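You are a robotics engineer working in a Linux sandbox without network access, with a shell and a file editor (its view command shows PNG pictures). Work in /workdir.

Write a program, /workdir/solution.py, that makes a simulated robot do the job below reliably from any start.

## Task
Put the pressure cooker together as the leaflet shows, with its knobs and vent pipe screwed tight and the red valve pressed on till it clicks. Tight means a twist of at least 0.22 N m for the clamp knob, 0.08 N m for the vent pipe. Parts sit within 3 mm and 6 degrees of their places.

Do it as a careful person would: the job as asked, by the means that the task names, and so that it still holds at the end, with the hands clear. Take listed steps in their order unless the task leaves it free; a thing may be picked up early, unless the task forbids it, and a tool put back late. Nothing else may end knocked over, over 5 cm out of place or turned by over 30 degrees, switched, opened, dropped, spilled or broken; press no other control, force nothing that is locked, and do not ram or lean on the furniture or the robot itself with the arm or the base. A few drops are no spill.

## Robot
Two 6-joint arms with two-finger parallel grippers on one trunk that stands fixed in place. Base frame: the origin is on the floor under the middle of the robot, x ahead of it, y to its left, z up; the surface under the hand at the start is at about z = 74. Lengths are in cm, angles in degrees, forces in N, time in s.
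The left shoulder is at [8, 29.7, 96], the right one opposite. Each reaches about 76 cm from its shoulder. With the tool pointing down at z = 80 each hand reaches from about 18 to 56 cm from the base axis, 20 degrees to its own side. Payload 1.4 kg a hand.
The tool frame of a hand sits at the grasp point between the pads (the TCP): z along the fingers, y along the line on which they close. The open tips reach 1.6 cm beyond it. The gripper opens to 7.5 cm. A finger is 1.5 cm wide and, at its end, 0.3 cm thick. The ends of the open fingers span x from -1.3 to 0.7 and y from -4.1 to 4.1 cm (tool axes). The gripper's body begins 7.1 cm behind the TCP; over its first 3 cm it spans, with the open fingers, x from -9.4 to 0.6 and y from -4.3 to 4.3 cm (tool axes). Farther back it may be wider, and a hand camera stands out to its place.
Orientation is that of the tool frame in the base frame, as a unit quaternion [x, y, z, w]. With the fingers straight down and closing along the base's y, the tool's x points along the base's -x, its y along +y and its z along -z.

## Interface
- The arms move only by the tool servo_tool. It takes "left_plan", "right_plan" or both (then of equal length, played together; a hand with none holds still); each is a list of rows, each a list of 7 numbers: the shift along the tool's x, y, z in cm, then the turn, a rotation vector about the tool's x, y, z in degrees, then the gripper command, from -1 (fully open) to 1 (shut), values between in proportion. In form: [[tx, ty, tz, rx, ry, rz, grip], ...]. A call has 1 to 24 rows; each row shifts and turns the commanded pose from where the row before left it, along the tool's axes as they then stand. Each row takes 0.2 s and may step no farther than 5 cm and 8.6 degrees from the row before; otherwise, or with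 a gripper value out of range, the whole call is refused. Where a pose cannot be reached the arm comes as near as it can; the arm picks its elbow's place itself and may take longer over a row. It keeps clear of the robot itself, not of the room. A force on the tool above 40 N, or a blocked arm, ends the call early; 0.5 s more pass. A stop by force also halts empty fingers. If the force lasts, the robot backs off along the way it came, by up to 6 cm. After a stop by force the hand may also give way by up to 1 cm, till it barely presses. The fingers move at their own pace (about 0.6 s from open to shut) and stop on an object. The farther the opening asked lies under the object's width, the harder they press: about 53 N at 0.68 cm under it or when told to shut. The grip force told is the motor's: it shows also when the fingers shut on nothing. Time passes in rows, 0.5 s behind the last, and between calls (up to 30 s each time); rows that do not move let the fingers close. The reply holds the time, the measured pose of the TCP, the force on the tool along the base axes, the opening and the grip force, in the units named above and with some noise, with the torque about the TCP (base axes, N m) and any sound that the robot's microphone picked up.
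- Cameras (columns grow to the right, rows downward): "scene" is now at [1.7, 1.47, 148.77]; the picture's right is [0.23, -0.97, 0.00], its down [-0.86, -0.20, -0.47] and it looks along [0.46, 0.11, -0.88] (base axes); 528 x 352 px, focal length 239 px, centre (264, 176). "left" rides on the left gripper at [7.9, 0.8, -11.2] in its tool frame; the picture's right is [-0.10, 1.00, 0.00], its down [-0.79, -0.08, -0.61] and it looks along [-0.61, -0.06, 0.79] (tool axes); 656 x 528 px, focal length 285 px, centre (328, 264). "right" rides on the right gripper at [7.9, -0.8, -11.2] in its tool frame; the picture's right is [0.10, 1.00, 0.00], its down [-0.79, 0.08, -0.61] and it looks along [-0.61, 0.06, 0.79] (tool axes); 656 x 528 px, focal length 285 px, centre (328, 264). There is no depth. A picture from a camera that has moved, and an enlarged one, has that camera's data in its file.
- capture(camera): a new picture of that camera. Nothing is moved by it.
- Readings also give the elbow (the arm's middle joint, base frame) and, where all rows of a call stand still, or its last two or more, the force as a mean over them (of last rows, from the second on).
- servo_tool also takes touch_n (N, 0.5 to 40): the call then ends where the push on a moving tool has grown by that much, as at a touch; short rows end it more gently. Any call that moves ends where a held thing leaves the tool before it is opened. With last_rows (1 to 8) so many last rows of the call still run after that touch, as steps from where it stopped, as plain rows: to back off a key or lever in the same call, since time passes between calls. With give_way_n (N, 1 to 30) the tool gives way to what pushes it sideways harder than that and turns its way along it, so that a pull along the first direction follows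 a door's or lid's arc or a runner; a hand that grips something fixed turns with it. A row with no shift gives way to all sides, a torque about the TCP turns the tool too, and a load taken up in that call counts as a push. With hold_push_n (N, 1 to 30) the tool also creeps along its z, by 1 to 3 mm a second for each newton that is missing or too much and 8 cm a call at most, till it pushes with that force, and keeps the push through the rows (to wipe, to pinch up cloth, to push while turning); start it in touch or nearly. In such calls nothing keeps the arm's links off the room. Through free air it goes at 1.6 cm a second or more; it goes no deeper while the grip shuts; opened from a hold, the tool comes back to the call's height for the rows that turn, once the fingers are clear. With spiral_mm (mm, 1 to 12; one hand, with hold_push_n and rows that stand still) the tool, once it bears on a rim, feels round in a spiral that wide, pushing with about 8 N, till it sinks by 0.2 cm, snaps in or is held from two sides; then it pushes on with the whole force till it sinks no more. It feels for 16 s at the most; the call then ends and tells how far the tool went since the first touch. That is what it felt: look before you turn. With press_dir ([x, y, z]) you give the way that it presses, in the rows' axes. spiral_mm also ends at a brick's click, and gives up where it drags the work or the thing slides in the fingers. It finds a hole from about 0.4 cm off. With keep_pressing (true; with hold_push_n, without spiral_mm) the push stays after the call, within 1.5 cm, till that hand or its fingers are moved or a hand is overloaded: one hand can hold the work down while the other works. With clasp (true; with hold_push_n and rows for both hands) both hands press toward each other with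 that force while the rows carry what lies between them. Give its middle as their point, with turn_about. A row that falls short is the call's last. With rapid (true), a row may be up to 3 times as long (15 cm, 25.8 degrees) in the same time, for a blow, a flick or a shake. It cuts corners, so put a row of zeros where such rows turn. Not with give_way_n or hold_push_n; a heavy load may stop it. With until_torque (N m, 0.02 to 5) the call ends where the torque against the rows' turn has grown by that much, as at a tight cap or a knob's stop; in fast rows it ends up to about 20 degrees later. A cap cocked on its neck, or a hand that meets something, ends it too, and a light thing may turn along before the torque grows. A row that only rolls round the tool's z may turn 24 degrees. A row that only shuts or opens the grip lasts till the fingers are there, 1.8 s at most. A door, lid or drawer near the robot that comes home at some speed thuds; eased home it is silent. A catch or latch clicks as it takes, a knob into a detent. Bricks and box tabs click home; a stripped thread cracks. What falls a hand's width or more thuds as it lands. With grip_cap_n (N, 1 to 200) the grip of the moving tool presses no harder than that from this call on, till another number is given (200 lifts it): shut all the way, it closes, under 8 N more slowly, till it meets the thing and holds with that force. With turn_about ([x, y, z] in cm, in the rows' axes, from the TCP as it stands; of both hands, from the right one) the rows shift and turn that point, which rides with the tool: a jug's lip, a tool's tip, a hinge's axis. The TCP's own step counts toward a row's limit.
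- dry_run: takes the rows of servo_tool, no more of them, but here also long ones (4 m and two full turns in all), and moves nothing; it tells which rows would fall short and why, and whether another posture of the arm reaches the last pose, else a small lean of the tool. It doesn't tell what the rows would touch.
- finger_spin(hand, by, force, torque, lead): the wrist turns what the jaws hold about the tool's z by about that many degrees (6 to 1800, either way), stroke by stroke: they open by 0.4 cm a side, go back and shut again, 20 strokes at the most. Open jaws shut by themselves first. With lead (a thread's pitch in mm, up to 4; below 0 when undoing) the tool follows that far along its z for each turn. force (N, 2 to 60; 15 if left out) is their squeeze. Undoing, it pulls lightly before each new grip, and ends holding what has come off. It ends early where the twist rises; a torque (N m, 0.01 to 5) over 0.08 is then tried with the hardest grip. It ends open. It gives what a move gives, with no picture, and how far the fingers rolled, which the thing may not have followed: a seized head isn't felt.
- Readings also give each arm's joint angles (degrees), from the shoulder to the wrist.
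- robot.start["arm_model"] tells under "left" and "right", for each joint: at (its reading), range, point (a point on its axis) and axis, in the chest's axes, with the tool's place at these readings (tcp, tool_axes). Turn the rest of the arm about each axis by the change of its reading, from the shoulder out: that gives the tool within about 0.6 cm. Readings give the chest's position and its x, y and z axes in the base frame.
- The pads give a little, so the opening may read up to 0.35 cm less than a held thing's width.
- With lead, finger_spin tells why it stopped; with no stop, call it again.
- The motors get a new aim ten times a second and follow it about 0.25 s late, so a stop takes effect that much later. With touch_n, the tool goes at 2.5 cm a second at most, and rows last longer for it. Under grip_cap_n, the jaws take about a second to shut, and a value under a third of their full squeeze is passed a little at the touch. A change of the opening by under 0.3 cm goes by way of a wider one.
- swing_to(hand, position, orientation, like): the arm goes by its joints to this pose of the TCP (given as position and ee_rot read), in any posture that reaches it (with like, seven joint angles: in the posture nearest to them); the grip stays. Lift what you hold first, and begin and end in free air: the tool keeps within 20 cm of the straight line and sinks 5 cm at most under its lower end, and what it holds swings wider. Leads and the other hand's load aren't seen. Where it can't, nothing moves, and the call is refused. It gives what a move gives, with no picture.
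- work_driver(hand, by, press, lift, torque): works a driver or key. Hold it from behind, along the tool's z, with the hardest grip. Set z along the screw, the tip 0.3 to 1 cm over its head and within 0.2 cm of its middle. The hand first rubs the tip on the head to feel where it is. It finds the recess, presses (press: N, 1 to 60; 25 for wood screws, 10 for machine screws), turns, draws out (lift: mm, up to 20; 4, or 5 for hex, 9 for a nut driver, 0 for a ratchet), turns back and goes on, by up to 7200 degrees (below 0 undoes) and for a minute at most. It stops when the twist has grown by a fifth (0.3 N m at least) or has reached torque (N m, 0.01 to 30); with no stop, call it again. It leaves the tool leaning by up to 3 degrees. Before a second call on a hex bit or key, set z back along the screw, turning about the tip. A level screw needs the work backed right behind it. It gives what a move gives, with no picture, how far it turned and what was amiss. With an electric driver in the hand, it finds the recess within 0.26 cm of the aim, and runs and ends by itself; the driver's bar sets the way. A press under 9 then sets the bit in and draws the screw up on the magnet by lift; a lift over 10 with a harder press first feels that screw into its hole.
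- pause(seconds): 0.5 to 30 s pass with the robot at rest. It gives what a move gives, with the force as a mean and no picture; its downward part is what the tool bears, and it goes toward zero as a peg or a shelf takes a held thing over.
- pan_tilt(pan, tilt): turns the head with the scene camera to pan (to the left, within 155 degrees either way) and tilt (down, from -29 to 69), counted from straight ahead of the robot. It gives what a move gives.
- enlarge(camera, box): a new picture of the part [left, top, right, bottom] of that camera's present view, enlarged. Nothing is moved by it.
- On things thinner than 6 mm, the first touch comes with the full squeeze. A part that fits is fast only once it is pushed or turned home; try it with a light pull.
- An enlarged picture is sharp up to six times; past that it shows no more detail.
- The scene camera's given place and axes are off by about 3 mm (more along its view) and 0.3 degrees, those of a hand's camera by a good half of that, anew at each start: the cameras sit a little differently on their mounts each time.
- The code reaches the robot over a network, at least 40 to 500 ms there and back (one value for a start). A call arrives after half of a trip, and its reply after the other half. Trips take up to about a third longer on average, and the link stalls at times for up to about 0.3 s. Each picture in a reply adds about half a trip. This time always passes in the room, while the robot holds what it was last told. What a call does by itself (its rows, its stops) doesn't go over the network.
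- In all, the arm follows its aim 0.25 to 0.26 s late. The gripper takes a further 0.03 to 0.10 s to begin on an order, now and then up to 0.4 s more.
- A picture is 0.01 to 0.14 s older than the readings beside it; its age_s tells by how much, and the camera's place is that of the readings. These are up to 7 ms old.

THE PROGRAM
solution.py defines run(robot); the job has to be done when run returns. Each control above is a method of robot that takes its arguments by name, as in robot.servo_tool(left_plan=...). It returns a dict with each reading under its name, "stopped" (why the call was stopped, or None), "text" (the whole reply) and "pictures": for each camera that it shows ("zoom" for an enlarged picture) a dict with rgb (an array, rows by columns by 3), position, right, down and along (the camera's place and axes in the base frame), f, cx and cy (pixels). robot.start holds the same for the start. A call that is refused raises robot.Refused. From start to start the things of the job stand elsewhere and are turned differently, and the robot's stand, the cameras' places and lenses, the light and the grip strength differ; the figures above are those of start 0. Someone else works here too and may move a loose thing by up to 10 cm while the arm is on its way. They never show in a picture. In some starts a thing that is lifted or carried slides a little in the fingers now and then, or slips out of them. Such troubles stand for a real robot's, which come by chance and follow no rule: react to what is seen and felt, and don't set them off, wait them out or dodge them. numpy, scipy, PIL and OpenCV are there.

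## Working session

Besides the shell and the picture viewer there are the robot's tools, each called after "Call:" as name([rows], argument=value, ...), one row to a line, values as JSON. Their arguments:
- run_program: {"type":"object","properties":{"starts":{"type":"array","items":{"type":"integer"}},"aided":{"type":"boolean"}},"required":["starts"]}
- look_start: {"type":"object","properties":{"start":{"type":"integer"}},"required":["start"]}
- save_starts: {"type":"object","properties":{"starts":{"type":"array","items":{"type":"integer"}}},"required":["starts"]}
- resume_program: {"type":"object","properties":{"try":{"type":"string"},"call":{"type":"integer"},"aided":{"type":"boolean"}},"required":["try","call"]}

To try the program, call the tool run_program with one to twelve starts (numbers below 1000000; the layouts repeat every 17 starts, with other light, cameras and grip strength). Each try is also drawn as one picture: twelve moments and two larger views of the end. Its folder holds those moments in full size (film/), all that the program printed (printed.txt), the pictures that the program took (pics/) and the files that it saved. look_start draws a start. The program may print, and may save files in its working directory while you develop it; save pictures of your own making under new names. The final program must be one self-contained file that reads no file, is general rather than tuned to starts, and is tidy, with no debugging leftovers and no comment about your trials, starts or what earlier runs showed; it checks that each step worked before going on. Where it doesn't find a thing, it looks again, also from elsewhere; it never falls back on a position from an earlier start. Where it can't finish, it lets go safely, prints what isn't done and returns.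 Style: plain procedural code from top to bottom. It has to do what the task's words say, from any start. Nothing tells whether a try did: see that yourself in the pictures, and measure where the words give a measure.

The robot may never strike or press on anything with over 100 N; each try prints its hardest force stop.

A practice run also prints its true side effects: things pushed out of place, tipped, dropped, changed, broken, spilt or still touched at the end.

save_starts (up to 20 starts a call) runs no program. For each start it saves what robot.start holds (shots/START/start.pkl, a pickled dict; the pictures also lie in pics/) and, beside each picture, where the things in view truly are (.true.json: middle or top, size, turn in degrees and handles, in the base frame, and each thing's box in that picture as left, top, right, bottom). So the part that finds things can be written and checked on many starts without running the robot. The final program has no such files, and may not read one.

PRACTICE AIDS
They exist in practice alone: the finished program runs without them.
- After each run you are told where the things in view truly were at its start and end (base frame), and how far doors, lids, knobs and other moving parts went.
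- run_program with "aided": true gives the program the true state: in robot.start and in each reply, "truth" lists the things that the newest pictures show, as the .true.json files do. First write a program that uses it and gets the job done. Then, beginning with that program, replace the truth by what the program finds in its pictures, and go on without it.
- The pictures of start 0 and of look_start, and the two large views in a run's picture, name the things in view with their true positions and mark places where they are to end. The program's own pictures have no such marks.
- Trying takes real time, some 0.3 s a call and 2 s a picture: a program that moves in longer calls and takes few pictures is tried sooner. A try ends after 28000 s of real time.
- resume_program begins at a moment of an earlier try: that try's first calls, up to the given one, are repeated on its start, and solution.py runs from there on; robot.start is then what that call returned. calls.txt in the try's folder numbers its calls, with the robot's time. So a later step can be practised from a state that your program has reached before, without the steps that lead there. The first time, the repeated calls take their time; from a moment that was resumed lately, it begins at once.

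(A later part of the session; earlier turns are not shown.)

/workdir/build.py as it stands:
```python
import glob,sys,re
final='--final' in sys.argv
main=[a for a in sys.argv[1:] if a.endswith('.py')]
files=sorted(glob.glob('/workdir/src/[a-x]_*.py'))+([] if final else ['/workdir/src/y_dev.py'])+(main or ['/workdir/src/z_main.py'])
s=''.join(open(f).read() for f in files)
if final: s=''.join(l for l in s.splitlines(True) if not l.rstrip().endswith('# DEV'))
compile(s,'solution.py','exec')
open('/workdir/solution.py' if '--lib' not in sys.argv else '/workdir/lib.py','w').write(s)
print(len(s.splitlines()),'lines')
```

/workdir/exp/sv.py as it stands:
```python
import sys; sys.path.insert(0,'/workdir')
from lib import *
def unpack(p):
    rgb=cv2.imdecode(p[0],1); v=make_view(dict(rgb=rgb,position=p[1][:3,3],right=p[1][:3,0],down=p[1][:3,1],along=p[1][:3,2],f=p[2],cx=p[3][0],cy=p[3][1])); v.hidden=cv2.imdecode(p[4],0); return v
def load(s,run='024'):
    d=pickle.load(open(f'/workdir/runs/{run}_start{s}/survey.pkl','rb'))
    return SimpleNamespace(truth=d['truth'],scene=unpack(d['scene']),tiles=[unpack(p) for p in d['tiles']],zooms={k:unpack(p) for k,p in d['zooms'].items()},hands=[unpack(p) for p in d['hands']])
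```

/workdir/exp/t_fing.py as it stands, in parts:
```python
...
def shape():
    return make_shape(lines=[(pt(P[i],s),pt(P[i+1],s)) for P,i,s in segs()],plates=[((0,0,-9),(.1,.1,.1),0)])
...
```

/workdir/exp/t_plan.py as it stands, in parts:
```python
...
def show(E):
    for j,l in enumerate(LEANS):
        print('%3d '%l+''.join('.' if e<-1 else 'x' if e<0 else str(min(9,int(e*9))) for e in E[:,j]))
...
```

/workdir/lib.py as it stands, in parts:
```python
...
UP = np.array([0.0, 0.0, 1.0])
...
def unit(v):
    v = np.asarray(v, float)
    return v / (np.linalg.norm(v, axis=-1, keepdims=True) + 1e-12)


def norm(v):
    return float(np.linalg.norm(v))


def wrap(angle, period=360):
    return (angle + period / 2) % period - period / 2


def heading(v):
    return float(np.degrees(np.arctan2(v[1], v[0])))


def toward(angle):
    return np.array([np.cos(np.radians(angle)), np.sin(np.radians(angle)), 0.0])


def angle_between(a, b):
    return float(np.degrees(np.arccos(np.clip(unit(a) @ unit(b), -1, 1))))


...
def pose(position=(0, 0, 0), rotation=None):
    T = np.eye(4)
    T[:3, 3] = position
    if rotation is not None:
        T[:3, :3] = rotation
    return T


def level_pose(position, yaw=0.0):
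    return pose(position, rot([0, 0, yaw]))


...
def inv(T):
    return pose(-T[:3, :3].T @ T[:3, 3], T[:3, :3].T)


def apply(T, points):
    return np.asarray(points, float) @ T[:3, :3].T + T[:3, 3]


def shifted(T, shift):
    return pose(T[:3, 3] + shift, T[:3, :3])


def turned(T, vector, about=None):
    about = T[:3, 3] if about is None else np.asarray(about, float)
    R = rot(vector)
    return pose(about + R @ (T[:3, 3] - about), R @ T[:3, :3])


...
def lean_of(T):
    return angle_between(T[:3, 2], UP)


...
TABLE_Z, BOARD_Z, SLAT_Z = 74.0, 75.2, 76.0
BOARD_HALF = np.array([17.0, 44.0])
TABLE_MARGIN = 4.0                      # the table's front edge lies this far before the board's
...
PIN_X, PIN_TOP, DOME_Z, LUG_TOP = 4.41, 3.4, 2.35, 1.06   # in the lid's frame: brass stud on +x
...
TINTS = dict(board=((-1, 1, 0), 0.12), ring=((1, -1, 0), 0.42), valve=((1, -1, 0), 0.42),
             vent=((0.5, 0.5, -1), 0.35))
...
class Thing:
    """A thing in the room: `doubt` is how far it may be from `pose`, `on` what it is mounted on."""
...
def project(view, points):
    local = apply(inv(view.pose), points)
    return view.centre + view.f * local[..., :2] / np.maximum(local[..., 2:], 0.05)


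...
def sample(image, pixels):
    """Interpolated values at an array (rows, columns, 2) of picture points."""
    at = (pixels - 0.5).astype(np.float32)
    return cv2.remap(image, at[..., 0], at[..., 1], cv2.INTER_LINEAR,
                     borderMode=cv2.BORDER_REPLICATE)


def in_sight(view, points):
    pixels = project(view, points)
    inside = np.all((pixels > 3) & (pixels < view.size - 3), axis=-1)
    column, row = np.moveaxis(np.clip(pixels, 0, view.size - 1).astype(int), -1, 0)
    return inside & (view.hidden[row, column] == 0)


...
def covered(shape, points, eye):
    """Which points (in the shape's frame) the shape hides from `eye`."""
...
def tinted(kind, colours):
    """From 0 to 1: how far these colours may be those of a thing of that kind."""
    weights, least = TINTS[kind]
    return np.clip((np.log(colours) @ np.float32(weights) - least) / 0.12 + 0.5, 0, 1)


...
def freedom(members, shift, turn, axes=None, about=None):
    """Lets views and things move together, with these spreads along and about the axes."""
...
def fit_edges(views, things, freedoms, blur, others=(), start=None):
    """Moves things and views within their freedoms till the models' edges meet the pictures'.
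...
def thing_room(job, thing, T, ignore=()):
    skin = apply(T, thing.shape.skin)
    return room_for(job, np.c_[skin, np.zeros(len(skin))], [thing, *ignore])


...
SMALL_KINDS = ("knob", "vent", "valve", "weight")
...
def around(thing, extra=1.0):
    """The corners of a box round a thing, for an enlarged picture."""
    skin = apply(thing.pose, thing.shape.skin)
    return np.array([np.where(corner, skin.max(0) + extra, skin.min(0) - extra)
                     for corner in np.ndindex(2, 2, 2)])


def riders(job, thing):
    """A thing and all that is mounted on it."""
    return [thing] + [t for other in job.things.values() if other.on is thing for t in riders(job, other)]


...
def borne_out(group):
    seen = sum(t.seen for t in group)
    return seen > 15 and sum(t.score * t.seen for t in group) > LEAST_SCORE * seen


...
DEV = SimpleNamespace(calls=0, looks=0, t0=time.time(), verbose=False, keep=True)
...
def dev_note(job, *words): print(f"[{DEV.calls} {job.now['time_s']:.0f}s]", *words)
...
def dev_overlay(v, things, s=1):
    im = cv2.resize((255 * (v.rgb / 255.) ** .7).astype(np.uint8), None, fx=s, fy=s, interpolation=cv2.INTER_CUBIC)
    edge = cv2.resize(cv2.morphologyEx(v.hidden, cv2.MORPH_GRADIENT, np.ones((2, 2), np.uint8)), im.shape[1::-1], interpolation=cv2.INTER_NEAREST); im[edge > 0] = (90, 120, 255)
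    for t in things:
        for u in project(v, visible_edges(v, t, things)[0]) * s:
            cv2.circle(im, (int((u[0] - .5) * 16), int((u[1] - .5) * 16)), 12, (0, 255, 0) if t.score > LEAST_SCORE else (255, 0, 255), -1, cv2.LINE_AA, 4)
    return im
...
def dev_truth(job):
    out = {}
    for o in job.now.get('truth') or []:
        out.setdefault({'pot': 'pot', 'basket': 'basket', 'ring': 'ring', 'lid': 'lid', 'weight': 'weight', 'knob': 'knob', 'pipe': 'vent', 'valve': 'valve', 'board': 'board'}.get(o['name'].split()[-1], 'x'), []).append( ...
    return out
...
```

View /tmp/m.png

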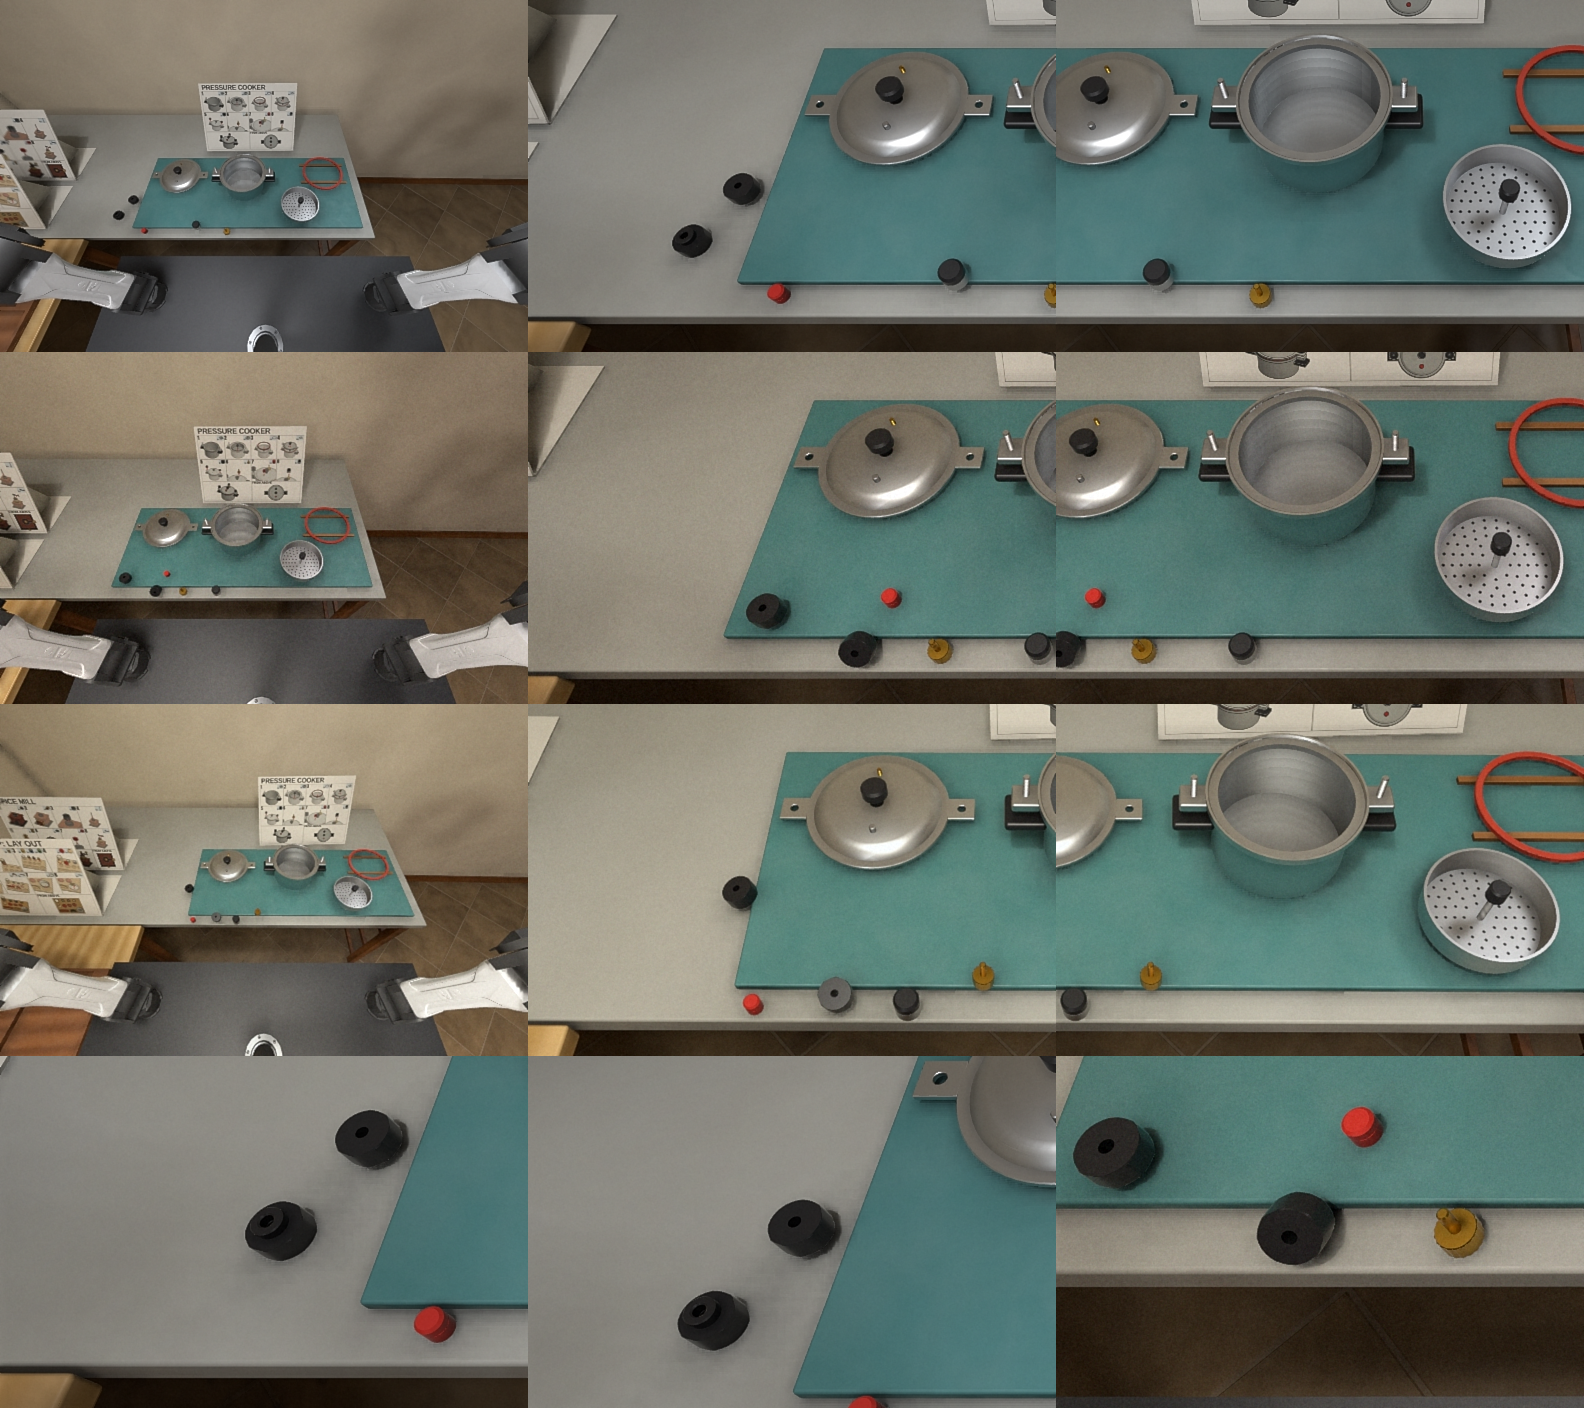

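```bash
cd /workdir && git init -q 2>/dev/null; cat > src/e_search.py <<'EOF'


# ---------------------------------------------------------------- finding the things

KINDS = ("pot", "basket", "ring", "lid", "knob", "knob", "vent", "valve", "weight")
# The circle that gives a large thing away (radius, height over its foot).
CIRCLES = dict(pot=(9.07, 9.84), basket=(7.1, 4.8), ring=(8.6, 0.8), lid=(8.84, 1.1))
# The tilts at which a small thing can come to rest.
RESTING_TILTS = dict(knob=(0, 180, 50, 90), vent=(0, 90), valve=(0, 180, 90), weight=(0, 180, 90))
FULL_BLUR = (10, 7, 5, 3.5, 2.5, 1.8, 1.3)
MAP_SCALE = 5


def level_grid(low, high, z):
    x, y = np.meshgrid(*(np.arange(a, b, 1 / MAP_SCALE) for a, b in zip(low, high)), indexing="ij")
    return np.dstack([x, y, 0 * x + z])


def table_grid(job, z):
    """Points at height z over the board and the table round it."""
    middle = job.things["board"].pose[:2, 3]
    return level_grid(middle - BOARD_HALF - [TABLE_MARGIN + 1, 4], middle + BOARD_HALF + [2, 24], z)


def from_above(views, grid):
    """The colours in which the views show the grid's points, and which of them they show."""
    colours, shown = np.ones(grid.shape, np.float32), np.zeros(grid.shape[:2], bool)
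    for view in views:
        seen = in_sight(view, grid)
        colours[seen] = sample(view.smooth, project(view, grid))[seen]
        shown |= seen
    return colours, shown


def peaks(response, grid, count, apart):
    """The highest points of a map, some way apart, as (height, place)."""
    response, found = response.copy(), []
    for _ in range(count):
        at = np.unravel_index(response.argmax(), response.shape)
        found.append((response[at], grid[at]))
        response[np.linalg.norm(grid - grid[at], axis=2) < apart] = -1
    return found


def find_board(view):
    grid = level_grid((15, -80), (105, 80), BOARD_Z)
    colours, shown = from_above([view], grid)
    teal = cv2.morphologyEx(np.uint8(shown & (tinted("board", colours) > 0.5)), cv2.MORPH_OPEN, np.ones((7, 7)))
    count, labels, stats, _ = cv2.connectedComponentsWithStats(teal)
    if count < 2:
        return None
    largest = 1 + stats[1:, cv2.CC_STAT_AREA].argmax()
    middle, size, angle = cv2.minAreaRect(np.float32(grid[labels == largest][:, :2]))
    if np.abs(np.sort(size) - 2 * BOARD_HALF).max() > 4:
        return None
    board = Thing("board", level_pose([*middle, BOARD_Z], wrap(angle, 90)))
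    fit_edges([view], [board], [freedom([board], [1, 1, 0.01], [0.01, 0.01, 1])], FULL_BLUR[3:])
    return board


def circle_places(job, views, radius, z, count=3):
    """Where level circles of that radius at height z show best."""
    grid = table_grid(job, z)
    colours, shown = from_above(views, grid)
    slope = cv2.Sobel(np.log(colours), -1, 0, 1) + 1j * cv2.Sobel(np.log(colours), -1, 1, 0)
    lie = (slope ** 2).sum(2) * cv2.erode(np.uint8(shown), np.ones((3, 3)))
    lie = lie / (np.abs(lie) + 0.5)
    offsets = level_grid((-radius - 1,) * 2, (radius + 1,) * 2, 0) @ [1, 1j, 0]
    ring = np.exp(-((np.abs(offsets) - radius) / 0.25) ** 2) * (offsets / (np.abs(offsets) + 1e-9)) ** 2
    response = sum(cv2.filter2D(np.float32(part(lie)), -1, np.float32(part(ring)), borderType=cv2.BORDER_CONSTANT)
                   for part in (np.real, np.imag))
    return [place for _, place in peaks(response, grid, count, 2)]


def put(job, thing, where):
    """Takes note of a thing's new pose, and of those of the things mounted on it."""
    change = where @ inv(thing.pose)
    for rider in riders(job, thing):
        rider.pose = change @ rider.pose


def evidence(group):
    return sum((t.score - 0.45) * t.seen for t in group)


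def best_of(job, views, thing, guesses, spreads, blur=FULL_BLUR):
    """Fits a thing from each guess and leaves it at the best; gives the evidence for that."""
    group = riders(job, thing)
    others = [t for t in job.things.values() if t not in group]
    fits = []
    for guess in guesses:
        put(job, thing, guess)
        fit_edges(views, group, [freedom(group, *spreads, about=middle_of(thing))], blur, others)
        fits.append((evidence(group), thing.pose, [(t.score, t.seen) for t in group]))
    merit, where, scores = max(fits, key=lambda fit: fit[0])
    put(job, thing, where)
    for member, (score, seen) in zip(group, scores):
        member.score, member.seen = score, seen
    return merit


def brassiness(view, lid, side):
    stud = apply(lid.pose, [[(side * PIN_X, 0, z) for z in (2.7, 2.9, 3.1, 3.3)]])
    return np.log(sample(view.smooth, project(view, stud))).mean((0, 1)) @ TINTS["vent"][0]


def find_large(job, views, closer, thing):
    """Seeks a large thing by its rim, then its turn by its lugs; tells whether it was found."""
    radius, height = CIRCLES[thing.kind]
    level = SLAT_Z if thing.kind == "ring" else BOARD_Z
    was = thing.pose
    guesses = [shifted(was, [*(place[:2] - was[:2, 3]), level - was[2, 3]])
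               for place in circle_places(job, views, radius, level + height)]
    best_of(job, views, thing, guesses + [was], ([0.5, 0.5, 0.01], [0.01] * 3), FULL_BLUR[2:])
    close = [closer(around(thing, 3 * (thing.kind in ("pot", "lid"))))]
    turns = np.arange(-90, 90, 6) if thing.kind in ("pot", "lid") else [0]
    best_of(job, close, thing, [turned(thing.pose, a * UP) for a in turns], ([0.3, 0.3, 0.01], [0.01, 0.01, 3]), (7, 4, 2.5))
    best_of(job, close, thing, [thing.pose], ([0.3, 0.3, 0.01], [0.01, 0.01, 3]), FULL_BLUR[3:])
    if thing.kind == "lid" and brassiness(close[0], thing, -1) > brassiness(close[0], thing, 1):
        put(job, thing, turned(thing.pose, 180 * UP))
    found = borne_out(riders(job, thing))
    if not found:
        put(job, thing, was)
    return found


def middle_of(thing):
    return apply(thing.pose, thing.shape.middle)


def come_to_rest(job, thing, way):
    """Slides a thing along a line of sight, from above, till it touches what is under it."""
    thing.pose = shifted(thing.pose, way * (95 - thing.pose[2, 3]) / way[2])
    for _ in range(40):
        thing.pose = shifted(thing.pose, way * min(thing_room(job, thing, thing.pose), 3))


def make_out(job, view, thing, place):
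    """Finds the resting pose that suits a small thing which the view shows at a place best."""
    way = unit(place - view.pose[:3, 3])
    thing.pose = pose(place - thing.shape.middle)
    come_to_rest(job, thing, way)
    guesses = [turned(thing.pose, tilt * toward(angle), middle_of(thing))
               for tilt in RESTING_TILTS[thing.kind] for angle in range(0, 360, 30 if tilt % 180 else 360)]
    best_of(job, [view], thing, guesses, ([0.6, 0.6, 0.1], [10] * 3))
    come_to_rest(job, thing, unit(middle_of(thing) - view.pose[:3, 3]))
    return best_of(job, [view], thing, [thing.pose], ([0.3, 0.3, 0.05], [5] * 3), FULL_BLUR[3:])


def small_places(job, views):
    """Places that have the size and colour of a small part, likeliest first, with those kinds."""
    grid = table_grid(job, BOARD_Z + 0.8)
    colours, shown = from_above(views, grid)
    eye, plain = views[0].pose[:3, 3], np.ones(grid.shape[:2])
    for thing in job.things.values():
        if thing.kind != "board":
            back = inv(thing.pose)
            near = np.linalg.norm(grid - thing.pose[:3, 3], axis=2) < 2.5 * thing.shape.size
            hides = covered(thing.shape, apply(back, grid[near]), apply(back, eye))
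            plain[near] *= np.where(hides, 0.4 * (thing.kind in ("pot", "lid", "basket")), 1)
    plain = cv2.erode(plain * shown, np.ones((3, 3)))
    teal, red = tinted("board", colours), tinted("valve", colours)
    brass = tinted("vent", colours) * (1 - red)
    shade = colours[..., 1] / np.median(colours[..., 1][shown & (teal > 0.5)])
    black = np.clip((0.95 - shade) / 0.5, 0, 1) * (1 - teal * (shade > 0.4)) * (1 - red) * (1 - brass)
    places = []
    for kinds, mask, radius in ((["valve"], red, 0.6), (["vent"], brass, 0.8), (["knob", "weight"], black, 1.1)):
        spot, field = (cv2.GaussianBlur(mask * plain, (0, 0), r * MAP_SCALE) for r in (radius, 2 * radius))
        places += [(height, place, kinds) for height, place in peaks(spot - field, grid, 6, 2.5) if height > 0.08]
    return [place[1:] for place in sorted(places, key=lambda place: -place[0])]


def find_small(job, views, closer, missing):
    """Seeks the missing small parts; moves those that are found into the job's things."""
    for place, kinds in small_places(job, views):
        taken = any(t.kind in SMALL_KINDS and norm(np.cross(middle_of(t) - place, unit(place - views[0].pose[:3, 3]))) < 1.5
                    for t in job.things.values())
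        if taken or not any(t.kind in kinds for t in missing.values()):
            continue
        view = closer(np.array([place - 4, place + 4]))
        trials = [Thing(kind, pose()) for kind in kinds]
        merits = [make_out(job, view, trial, place) for trial in trials]
        best = trials[np.argmax(merits)]
        name = next((name for name, t in missing.items() if t.kind == best.kind), None)
        dev_found(job, view, place, trials, merits)  # DEV
        if name and borne_out([best]):
            job.things[name] = missing.pop(name)
            job.things[name].pose = best.pose
EOF
cat >> src/y_dev.py <<'EOF'
def dev_found(job, view, place, trials, merits):
    dev_note(job, 'cand', place[:2], ' | '.join(f"{t.kind} {m:.0f} {t.score:.2f}/{t.seen} tilt {lean_of(t.pose):.0f}" for t, m in zip(trials, merits)))
    t = trials[np.argmax(merits)]; c = np.clip(project(view, place), 60, view.size - 60).astype(int)
    DEV.cands = getattr(DEV, 'cands', []) + [dev_overlay(view, [t], 2)[2 * c[1] - 110:2 * c[1] + 110, 2 * c[0] - 110:2 * c[0] + 110]]
EOF
cat > exp/t_find.py <<'EOF'
import sys; sys.path.insert(0,'/workdir/exp')
from sv import *
import lib
sheet=[]
for s in map(int,sys.argv[1:]):
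    d=load(s); t0=time.time()
    job=SimpleNamespace(things={},now=dict(time_s=0,truth=d.truth))
    job.things['board']=find_board(d.scene)
    def closer(points):
        c=points.mean(0); L=[v for v in d.zooms.values() if in_sight(v,c[None])[0] and np.all(np.abs(project(v,c)-v.centre*0-v.size/2)<v.size/2-45)]
        if np.ptp(points[:,0])>12: L=[v for v in L if np.all(np.abs(project(v,c)-v.size/2)<40)]
        return max(L,key=lambda v:v.f-.1*norm(project(v,c)-v.size/2)) if L else min(d.tiles,key=lambda v:norm(project(v,c)-v.size/2))
    out=[]
    for k in KINDS[:4]:
        t=Thing(k,pose([0,0,BOARD_Z])); job.things[k]=t
        ok=find_large(job,d.tiles,closer,t); out.append(f'{k} {ok} {t.score:.2f}')
    t1=time.time()
    missing={k+str(i):Thing(k,pose()) for i,k in enumerate(KINDS[4:])}
    DEV.cands=[]
    print('==',s,out,round(t1-t0,1))
    find_small(job,d.tiles,closer,missing)
    tr=dev_truth(job); line=[]
    for t in job.things.values():
        if t.kind in tr and t.kind!='board':
            c=apply(t.pose,[0,0,t.shape.skin[:,2].max()/2]); o=min(tr[t.kind],key=lambda o:norm(c-o['centre']))
            line.append(f"{t.kind} {np.round(c-o['centre'],1)}"+(f" yaw {wrap(heading(t.pose[:3,0])-90-o['yaw']):.0f}" if t.kind in('pot','lid') else '')+(f" tilt {lean_of(t.pose):.0f}/{o['tilt']}" if t.kind in SMALL_KINDS else ''))
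    print('  ',' '.join(line),'MISSING' if missing else '',list(missing),round(time.time()-t1,1))
    sheet.append(np.hstack((DEV.cands+[np.zeros((220,220,3),np.uint8)]*8)[:8]))
cv2.imwrite('/tmp/m.png',np.vstack(sheet)[...,::-1])
EOF
python3 build.py --lib && python3 exp/t_find.py 0 1 6 10 11
```

```text
1481 lines
== 0 ['pot True 0.82', 'basket True 0.80', 'ring True 0.84', 'lid True 0.73'] 3.5
[0 0s] cand [40.47 34.36] knob 30 0.85/73 tilt 0 | weight 5 0.51/81 tilt 178
[0 0s] cand [34.67 27.56] knob 30 0.85/75 tilt 1 | weight 7 0.53/85 tilt 178
[0 0s] cand [44.67 38.36] valve 23 0.83/59 tilt 0
[0 0s] cand [30.87 33.96] vent 25 0.84/64 tilt 1
[0 0s] cand [27.67 61.36] knob 6 0.70/25 tilt 50 | weight 0 0.45/40 tilt 84
[0 0s] cand [43.27 50.56] knob 14 0.63/77 tilt 68 | weight 31 0.83/83 tilt 89
   pot [ 0.1 -0.1 -0. ] yaw -0 basket [-0.  -0.1 -0. ] ring [-0.  -0.1 -0. ] lid [-0.  -0.2  0. ] yaw 0 knob [ 0.1 -0.1 -0. ] tilt 0/0 knob [ 0.1 -0.2 -0. ] tilt 1/0 valve [ 0.1 -0.1  0. ] tilt 0/0 vent [ 0.1 -0.1 -0. ] tilt 1/0 weight [ 0.  -0.2 -0.1] tilt 89/90  [] 5.5
== 1 ['pot True 0.83', 'basket True 0.80', 'ring True 0.84', 'lid True 0.73'] 3.1
[0 0s] cand [47.85 30.93] knob 21 0.82/58 tilt 12 | weight 8 0.57/66 tilt 171
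[0 0s] cand [34.05 26.93] valve 17 0.78/53 tilt 1
[0 0s] cand [37.05  2.53] vent 20 0.85/51 tilt 1
[0 0s] cand [34.25 10.53] knob 11 0.63/63 tilt 84 | weight 32 0.83/83 tilt 0
[0 0s] cand [34.85 17.93] knob 23 0.85/57 tilt 26 | weight 2 0.48/82 tilt 24
   pot [ 0.2 -0.1 -0. ] yaw -1 basket [ 0. -0. -0.] ring [-0.  -0.1  0. ] lid [0.5 0.1 0.1] yaw -0 knob [-0.1 -0.1  0.9] tilt 12/11 valve [ 0.4  0.3 -0.1] tilt 1/0 vent [ 0.2  0.  -0. ] tilt 1/0 weight [0.3 0.  0. ] tilt 0/0 knob [0.4 0.3 0.4] tilt 26/12  [] 4.0
== 6 ['pot True 0.82', 'basket True 0.77', 'ring True 0.84', 'lid True 0.73'] 3.1
[0 0s] cand [31.69 47.03] knob 32 0.86/78 tilt 1 | weight 11 0.58/86 tilt 179
[0 0s] cand [33.29 33.23] valve 21 0.80/61 tilt 1
[0 0s] cand [27.09 26.43] vent 25 0.87/60 tilt 1
[0 0s] cand [27.29 35.23] knob 31 0.85/77 tilt 51 | weight 11 0.56/100 tilt 20
[0 0s] cand [27.69 15.63] knob 15 0.68/64 tilt 71 | weight 40 0.86/98 tilt 1
   pot [ 0.1  0.8 -0. ] yaw -0 basket [ 0.   0.8 -0. ] ring [ 0.   0.8 -0. ] lid [0.  0.8 0.1] yaw -0 knob [-0.   0.8 -0. ] tilt 1/0 valve [0.1 0.8 0. ] tilt 1/0 vent [ 0.   0.7 -0. ] tilt 1/0 knob [0.  0.8 0. ] tilt 51/51 weight [0.1 0.7 0. ] tilt 1/0  [] 3.9
== 10 ['pot True 0.82', 'basket True 0.78', 'ring True 0.79', 'lid True 0.72'] 3.2
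[0 0s] cand [ 34.21 -10.78] valve 24 0.82/63 tilt 0
[0 0s] cand [42.01 22.02] knob 29 0.84/73 tilt 0 | weight 4 0.50/79 tilt 178
[0 0s] cand [46.81 44.82] knob 28 0.86/69 tilt 50 | weight 13 0.59/95 tilt 26
[0 0s] cand [32.01 32.62] knob 10 0.59/71 tilt 104 | weight 6 0.51/99 tilt 27
[0 0s] cand [34.61 22.62] vent 24 0.85/60 tilt 1
[0 0s] cand [63.41 31.82] knob 11 0.65/56 tilt 45 | weight 14 0.65/67 tilt 168
   pot [ 0.9  0.  -0. ] yaw 0 basket [ 0.8 -0.1  0. ] ring [ 0.9 -0.1  0. ] lid [0.9 0.2 0.1] yaw 0 valve [ 0.7 -0.  -0.1] tilt 0/0 knob [ 0.8  0.1 -0. ] tilt 0/0 knob [0.7 0.2 0.1] tilt 50/50 vent [ 0.7  0.1 -0. ] tilt 1/0 weight [25.  -3.8  6.5] tilt 168/89  [] 4.8
== 11 ['pot True 0.81', 'basket True 0.79', 'ring True 0.85', 'lid True 0.71'] 3.0
[0 0s] cand [33.7  56.11] knob 29 0.78/89 tilt 179 | weight 14 0.60/90 tilt 78
[0 0s] cand [40.3  52.51] knob 23 0.81/63 tilt 1 | weight 2 0.49/65 tilt 96
[0 0s] cand [27.7  44.31] valve 20 0.79/59 tilt 1
[0 0s] cand [27.3  13.71] vent 21 0.86/52 tilt 1
[0 0s] cand [29.9  25.51] knob 9 0.59/60 tilt 28 | weight 29 0.78/88 tilt 1
   pot [ 0.  -0.4 -0. ] yaw -0 basket [-0.  -0.3 -0. ] ring [-0.  -0.3 -0. ] lid [ 0.1 -0.6  0. ] yaw -0 knob [ 0.2 -0.8 -0. ] tilt 179/180 knob [ 0.2 -0.6 -0. ] tilt 1/0 valve [ 0.2 -0.6 -0. ] tilt 1/0 vent [ 0.1 -0.5 -0. ] tilt 1/0 weight [ 0.2 -0.6  0.1] tilt 1/0  [] 3.4
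```

```bash
cd /workdir && python3 - <<'EOF'
p='/workdir/src/e_search.py'; s=open(p).read()
s=s.replace('''# The tilts at which a small thing can come to rest.
RESTING_TILTS = dict(knob=(0, 180, 50, 90), vent=(0, 90), valve=(0, 180, 90), weight=(0, 180, 90))
''','''# The tilts at which a small thing can come to rest, and the height of its colour's middle.
RESTING_TILTS = dict(knob=(0, 180, 50, 90), vent=(0, 90), valve=(0, 180, 90), weight=(0, 180, 90))
COLOUR_HEIGHTS = dict(knob=1.6, vent=1.1, valve=0.9, weight=2.1)
SURE_SCORE = 0.72
''')
s=s.replace('''    thing.pose = pose(place - thing.shape.middle)
    come_to_rest(job, thing, way)
    guesses = [turned(thing.pose, tilt * toward(angle), middle_of(thing))
''','''    coloured = COLOUR_HEIGHTS[thing.kind] * UP
    thing.pose = pose(place - coloured)
    come_to_rest(job, thing, way)
    guesses = [turned(thing.pose, tilt * toward(angle), apply(thing.pose, coloured))
''')
s=s.replace("if name and borne_out([best]):","if name and best.score > SURE_SCORE and max(merits) > 10:")
s=s.replace('''    board = Thing("board", level_pose([*middle, BOARD_Z], wrap(angle, 90)))
    fit_edges([view], [board], [freedom([board], [1, 1, 0.01], [0.01, 0.01, 1])], FULL_BLUR[3:])
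    return board
''','''    return Thing("board", level_pose([*middle, BOARD_Z], wrap(angle, 90)))


def true_up(views, things):
    """Corrects the scene camera's place by the known sizes and heights of the things."""
    ways = [freedom([thing], [0.7, 0.7, 0.01], [0.01, 0.01, 1]) for thing in things]
    fit_edges(views, things, [freedom(views, [0.3, 0.3, 0.5], [0.3] * 3, views[0].pose), *ways], FULL_BLUR[2:])
''')
s=s.replace('''    merit, where, scores = max(fits, key=lambda fit: fit[0])
''','''    merit, where, scores = max(fits, key=lambda fit: fit[0])
    if len(guesses) > 9: DEV.rival = merit - max([f[0] for f in fits if angle_between(f[1][:3, 2], where[:3, 2]) > 30] + [0])  # DEV
''')
s=s.replace("merits = [make_out(job, view, trial, place) for trial in trials]","merits = [make_out(job, view, trial, place) for trial in trials]")
s=s.replace('''    come_to_rest(job, thing, unit(middle_of(thing) - view.pose[:3, 3]))
''','''    thing.rival = DEV.rival  # DEV
    come_to_rest(job, thing, unit(middle_of(thing) - view.pose[:3, 3]))
''')
open(p,'w').write(s)
p='/workdir/src/y_dev.py'; s=open(p).read()
s=s.replace("tilt {lean_of(t.pose):.0f}\" for t, m","tilt {lean_of(t.pose):.0f} margin {t.rival:.0f}\" for t, m")
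open(p,'w').write(s)
p='/workdir/exp/t_find.py'; s=open(p).read()
s=s.replace("    t1=time.time()\n","""    true_up([d.scene]+d.tiles,list(job.things.values()))
    for v in d.zooms.values(): v.pose=d.scene.pose
    t1=time.time()
""").replace("job.things['board']=find_board(d.scene)","job.things['board']=find_board(d.scene)")
open(p,'w').write(s)
EOF
python3 build.py --lib && (python3 exp/t_find.py 0 1 2 3 4 5 > /tmp/a.txt & python3 exp/t_find.py 6 7 8 9 10 11 > /tmp/b.txt; wait; cat /tmp/a.txt /tmp/b.txt | sed 's/\[0 0s\] //' | cut -c1-330)
python3 - <<'EOF'
import pickle
for n in ('0641','0645','0649'):
    d=pickle.load(open(f'/workdir/runs/022_start2/looks/{n}.pkl','rb')); print(n,[(o['centre'],o['tilt']) for o in d[2] if 'valve' in o['name']])
EOF
```

```text
1490 lines
== 0 ['pot True 0.82', 'basket True 0.80', 'ring True 0.84', 'lid True 0.73'] 5.3
cand [40.68 34.65] knob 29 0.85/72 tilt 0 margin 12 | weight 3 0.49/77 tilt 98 margin 0
cand [34.68 27.65] knob 31 0.85/77 tilt 1 margin 15 | weight 13 0.59/93 tilt 28 margin 6
cand [44.68 38.45] valve 22 0.83/59 tilt 1 margin 7
cand [30.88 34.05] vent 25 0.85/62 tilt 1 margin 16
cand [27.68 61.45] knob 8 0.70/31 tilt 51 margin 2 | weight 7 0.61/42 tilt 98 margin 3
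cand [43.48 50.85] knob 15 0.64/75 tilt 69 margin 2 | weight 32 0.84/82 tilt 89 margin 13
   pot [ 0.2 -0.1 -0. ] yaw -0 basket [ 0.1 -0.1 -0. ] ring [ 0.1 -0.1 -0. ] lid [0.3 0.  0. ] yaw 0 knob [ 0.2  0.  -0. ] tilt 0/0 knob [ 0.2 -0.1 -0. ] tilt 1/0 valve [0.2 0.  0. ] tilt 1/0 vent [ 0.1  0.  -0. ] tilt 1/0 weight [ 0.1 -0.  -0. ] tilt 89/90  [] 10.4
== 1 ['pot True 0.83', 'basket True 0.80', 'ring True 0.84', 'lid True 0.73'] 6.8
cand [47.58 30.79] knob 21 0.81/57 tilt 12 margin 2 | weight 10 0.60/69 tilt 83 margin 1
cand [33.78 26.59] valve 20 0.82/54 tilt 1 margin 7
cand [36.98  2.39] vent 20 0.84/50 tilt 1 margin 16
cand [34.18 10.39] knob 14 0.67/62 tilt 84 margin 1 | weight 32 0.83/84 tilt 0 margin 12
cand [34.78 17.79] knob 24 0.81/65 tilt 10 margin 12 | weight 3 0.49/81 tilt 27 margin 4
   pot [ 0.2 -0.1 -0. ] yaw -0 basket [-0.  -0.1 -0. ] ring [ 0.  -0.1  0. ] lid [ 0.3 -0.   0.1] yaw -0 knob [-0.3 -0.3  0.9] tilt 12/11 valve [ 0.2  0.1 -0.1] tilt 1/0 vent [ 0.1 -0.1 -0. ] tilt 1/0 weight [ 0.2 -0.1  0. ] tilt 0/0 knob [ 0.1  0.  -0. ] tilt 10/12  [] 7.1
== 2 ['pot True 0.82', 'basket True 0.79', 'ring True 0.82', 'lid True 0.73'] 6.3
cand [37.93 11.54] valve 25 0.82/68 tilt 0 margin 10
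cand [40.93 43.94] knob 32 0.83/84 tilt 0 margin 11 | weight 1 0.46/98 tilt 163 margin 2
cand [36.93 21.54] knob 34 0.86/84 tilt 0 margin 17 | weight 2 0.47/109 tilt 8 margin 4
cand [39.93 15.34] vent 20 0.75/65 tilt 2 margin 18
cand [39.33 36.94] knob 8 0.56/80 tilt 37 margin 2 | weight 38 0.79/111 tilt 0 margin 11
   pot [ 0.3 -0.3 -0. ] yaw -0 basket [ 0.2 -0.2 -0. ] ring [ 0.2 -0.3  0. ] lid [ 0.5 -0.3  0.1] yaw 0 valve [ 0.3 -0.2  0. ] tilt 0/0 knob [ 0.4 -0.1 -0. ] tilt 0/0 knob [ 0.3 -0.1 -0. ] tilt 0/0 vent [ 0.3 -0.2 -0. ] tilt 2/0 weight [ 0.4 -0.1  0. ] tilt 0/0  [] 7.9
== 3 ['pot True 0.85', 'basket True 0.80', 'ring True 0.84', 'lid True 0.74'] 5.8
cand [37.35 13.11] valve 21 0.82/56 tilt 1 margin 9
cand [40.35 46.11] knob 29 0.86/70 tilt 1 margin 8 | weight 5 0.52/79 tilt 168 margin 2
cand [40.75 31.11] knob 28 0.86/68 tilt 1 margin 12 | weight 9 0.55/89 tilt 4 margin 2
cand [51.15 48.51] vent 23 0.86/55 tilt 1 margin 9
cand [37.55 20.11] knob 14 0.67/66 tilt 64 margin 2 | weight 34 0.84/88 tilt 1 margin 13
   pot [ 0.2 -0.4 -0. ] yaw -0 basket [ 0.  -0.4 -0. ] ring [ 0.  -0.4 -0. ] lid [ 0.3 -0.4  0. ] yaw -0 valve [ 0.2 -0.3 -0.1] tilt 1/0 knob [ 0.2 -0.3 -0. ] tilt 1/0 knob [ 0.3 -0.4 -0. ] tilt 1/0 vent [ 0.2 -0.4 -0. ] tilt 1/0 weight [ 0.2 -0.3  0. ] tilt 1/0  [] 4.3
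== 4 ['pot True 0.83', 'basket True 0.79', 'ring True 0.84', 'lid True 0.75'] 4.1
cand [29.38  0.67] valve 21 0.85/53 tilt 1 margin 8
cand [35.78 43.47] knob 27 0.86/66 tilt 1 margin 7 | weight 7 0.54/75 tilt 168 margin 2
cand [33.18 37.67] knob 28 0.86/68 tilt 1 margin 10 | weight 9 0.54/91 tilt 11 margin 1
cand [ 48.18 -45.33] vent 7 0.68/29 tilt 64 margin 5
cand [30.38 20.07] knob 14 0.68/60 tilt 26 margin 0 | weight 35 0.85/86 tilt 1 margin 16
cand [29.98 29.07] vent 22 0.87/53 tilt 1 margin 12
   pot [-0.3 -0.5 -0. ] yaw -0 basket [-0.4 -0.5  0. ] ring [-0.3 -0.5  0. ] lid [-0.3 -0.4  0.1] yaw 0 valve [-0.4 -0.5 -0. ] tilt 1/0 knob [-0.4 -0.5 -0. ] tilt 1/0 knob [-0.4 -0.5 -0. ] tilt 1/0 weight [-0.4 -0.5  0.1] tilt 1/0 vent [-0.4 -0.4 -0. ] tilt 1/0  [] 5.0
== 5 ['pot True 0.83', 'basket True 0.78', 'ring True 0.83', 'lid True 0.73'] 4.1
cand [38.97 42.04] knob 33 0.85/81 tilt 1 margin 9 | weight 7 0.53/87 tilt 96 margin 3
cand [38.57 34.44] valve 25 0.82/66 tilt 0 margin 10
cand [33.37 35.24] vent 26 0.84/65 tilt 1 margin 14
cand [45.77 18.24] knob 11 0.59/76 tilt 82 margin 2 | weight 34 0.81/96 tilt 0 margin 10
cand [34.77 27.44] knob 33 0.87/80 tilt 12 margin 14 | weight 9 0.56/79 tilt 96 margin 0
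   pot [ 0.2 -0.4 -0. ] yaw -0 basket [ 0.  -0.3 -0. ] ring [ 0.  -0.4 -0. ] lid [ 0.3 -0.3  0. ] yaw 0 knob [ 0.2 -0.2 -0. ] tilt 1/0 valve [ 0.3 -0.2  0. ] tilt 0/0 vent [ 0.3 -0.2 -0. ] tilt 1/0 weight [ 0.3 -0.2  0. ] tilt 0/0 knob [ 0.2 -0.2 -0.1] tilt 12/12  [] 5.5
== 6 ['pot True 0.82', 'basket True 0.77', 'ring True 0.84', 'lid True 0.73'] 5.9
cand [33.4  33.19] valve 21 0.80/61 tilt 1 margin 8
cand [31.6  46.79] knob 33 0.86/79 tilt 1 margin 9 | weight 17 0.63/96 tilt 34 margin 4
cand [27.2  26.39] vent 25 0.87/60 tilt 1 margin 20
cand [27.4  35.19] knob 31 0.85/78 tilt 52 margin 8 | weight 12 0.57/101 tilt 21 margin 0
cand [27.6  15.59] knob 15 0.68/64 tilt 71 margin 2 | weight 40 0.86/98 tilt 1 margin 18
   pot [ 0.2  0.7 -0. ] yaw 0 basket [ 0.1  0.7 -0. ] ring [ 0.2  0.8 -0. ] lid [0.2 0.8 0.1] yaw 0 valve [0.1 0.7 0. ] tilt 1/0 knob [ 0.1  0.8 -0. ] tilt 1/0 vent [ 0.1  0.7 -0. ] tilt 1/0 knob [0.1 0.7 0. ] tilt 52/51 weight [0.2 0.6 0.1] tilt 1/0  [] 7.5
== 7 ['pot True 0.83', 'basket True 0.80', 'ring True 0.83', 'lid True 0.73'] 5.4
cand [52.64 37.98] knob 26 0.81/72 tilt 13 margin 7 | weight 8 0.55/80 tilt 85 margin 1
cand [46.84 17.18] knob 29 0.86/70 tilt 1 margin 12 | weight 2 0.47/91 tilt 31 margin 0
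cand [43.44 35.18] valve 20 0.78/61 tilt 0 margin 6
cand [50.24 10.58] vent 18 0.77/55 tilt 1 margin 15
cand [ 40.64 -17.82] knob 14 0.66/69 tilt 33 margin 3 | weight 35 0.82/94 tilt 1 margin 22
   pot [-0.2  0.2 -0. ] yaw 0 basket [-0.3  0.2 -0. ] ring [-0.2  0.3 -0. ] lid [-0.3  0.3  0.1] yaw 0 knob [-0.9 -0.1  0.8] tilt 13/12 knob [-0.3  0.2 -0. ] tilt 1/0 valve [-0.3  0.3  0. ] tilt 0/0 vent [-0.3  0.2 -0. ] tilt 1/0 weight [-0.3  0.2  0. ] tilt 1/0  [] 7.4
== 8 ['pot True 0.78', 'basket True 0.79', 'ring True 0.83', 'lid True 0.66'] 6.3
cand [38.86 41.09] knob 23 0.79/68 tilt 1 margin 8 | weight 0 0.46/75 tilt 175 margin 1
cand [50.46 24.49] knob 24 0.86/60 tilt 0 margin 8 | weight 3 0.50/71 tilt 85 margin 0
cand [43.06 32.89] valve 18 0.79/54 tilt 1 margin 6
cand [34.26 23.89] vent 21 0.83/55 tilt 1 margin 14
cand [41.46 20.89] knob 9 0.61/58 tilt 85 margin 3 | weight 29 0.79/86 tilt 0 margin 10
   pot [ 0.1 -0.5 -0. ] yaw -0 basket [-0.2 -0.4 -0. ] ring [-0.1 -0.6 -0. ] lid [ 0.2 -0.5  0. ] yaw 0 knob [ 0.2 -0.4 -0. ] tilt 1/0 knob [ 0.1 -0.4 -0. ] tilt 0/0 valve [ 0.1 -0.4  0.1] tilt 1/0 vent [ 0.1 -0.3 -0. ] tilt 1/0 weight [ 0.1 -0.3  0. ] tilt 0/0  [] 7.3
== 9 ['pot True 0.78', 'basket True 0.76', 'ring True 0.72', 'lid True 0.69'] 5.7
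cand [33.63 -3.66] valve 25 0.83/67 tilt 0 margin 10
cand [43.23 31.14] knob 31 0.84/79 tilt 0 margin 14 | weight 3 0.49/86 tilt 178 margin 4
cand [39.23 44.54] vent 21 0.76/68 tilt 2 margin 13
cand [38.43 13.54] knob 6 0.53/77 tilt 93 margin 1 | weight 33 0.77/104 tilt 1 margin 12
cand [34.83 27.14] knob 32 0.84/81 tilt 11 margin 18 | weight 4 0.48/105 tilt 23 margin 1
   pot [ 0.2  0.1 -0. ] yaw -0 basket [0.1 0.2 0. ] ring [0.1 0.1 0. ] lid [0.3 0.2 0.1] yaw 0 valve [ 0.1  0.2 -0.1] tilt 0/0 knob [ 0.3  0.2 -0. ] tilt 0/0 vent [-0.4 -0.6  1.2] tilt 2/0 weight [0.2 0.1 0.1] tilt 1/0 knob [ 0.2  0.2 -0.1] tilt 11/12  [] 7.2
== 10 ['pot True 0.82', 'basket True 0.77', 'ring True 0.79', 'lid True 0.72'] 4.4
cand [41.96 22.05] knob 29 0.84/73 tilt 1 margin 13 | weight 3 0.48/81 tilt 178 margin 3
cand [ 34.16 -10.75] valve 22 0.80/63 tilt 0 margin 8
cand [46.76 44.65] knob 28 0.86/69 tilt 50 margin 11 | weight 13 0.62/76 tilt 89 margin 0
cand [31.76 32.45] knob 9 0.57/72 tilt 104 margin 5 | weight 7 0.55/72 tilt 110 margin 0
cand [34.56 22.65] vent 25 0.87/60 tilt 1 margin 17
cand [ 56.96 -48.35] knob 2 0.50/31 tilt 122 margin 1 | weight 2 0.51/33 tilt 109 margin 1
cand [63.16 31.65] knob 12 0.66/57 tilt 45 margin 2 | weight 14 0.66/68 tilt 167 margin 3
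cand [58.56 -9.95] knob 17 0.79/50 tilt 54 margin 4 | weight 16 0.72/60 tilt 87 margin 1
   pot [ 0.7  0.  -0. ] yaw -0 basket [0.6 0.1 0. ] ring [0.8 0.1 0. ] lid [0.7 0.1 0.1] yaw 0 knob [ 0.6  0.1 -0. ] tilt 1/0 valve [ 0.7  0.  -0.1] tilt 0/0 knob [0.6 0.1 0.1] tilt 50/50 vent [ 0.7  0.  -0. ] tilt 1/0 MISSING ['weight4'] 8.3
== 11 ['pot True 0.81', 'basket True 0.79', 'ring True 0.85', 'lid True 0.71'] 3.6
cand [33.75 56.49] knob 19 0.72/69 tilt 57 margin 0 | weight 11 0.59/77 tilt 172 margin 0
cand [40.55 53.09] knob 22 0.80/63 tilt 1 margin 6 | weight 4 0.51/72 tilt 74 margin 1
cand [27.75 44.69] valve 20 0.80/56 tilt 1 margin 8
cand [27.35 13.89] vent 21 0.86/51 tilt 1 margin 17
cand [29.95 25.89] knob 10 0.61/61 tilt 29 margin 2 | weight 30 0.79/88 tilt 1 margin 10
   pot [ 0.1 -0.3 -0. ] yaw -0 basket [-0.  -0.3  0. ] ring [ 0.1 -0.3 -0. ] lid [ 0.3 -0.3  0. ] yaw -0 knob [-0.3 -0.9  0.4] tilt 57/180 knob [ 0.3 -0.2 -0. ] tilt 1/0 valve [ 0.2 -0.3 -0. ] tilt 1/0 vent [ 0.1 -0.4 -0. ] tilt 1/0 weight [ 0.2 -0.4  0.1] tilt 1/0  [] 4.0
0641 [([39.0, 9.0, 76.1], 0)]
0645 [([39.2, 8.8, 79.1], 1)]
0649 [([45.9, 7.5, 90.9], 7)]
```

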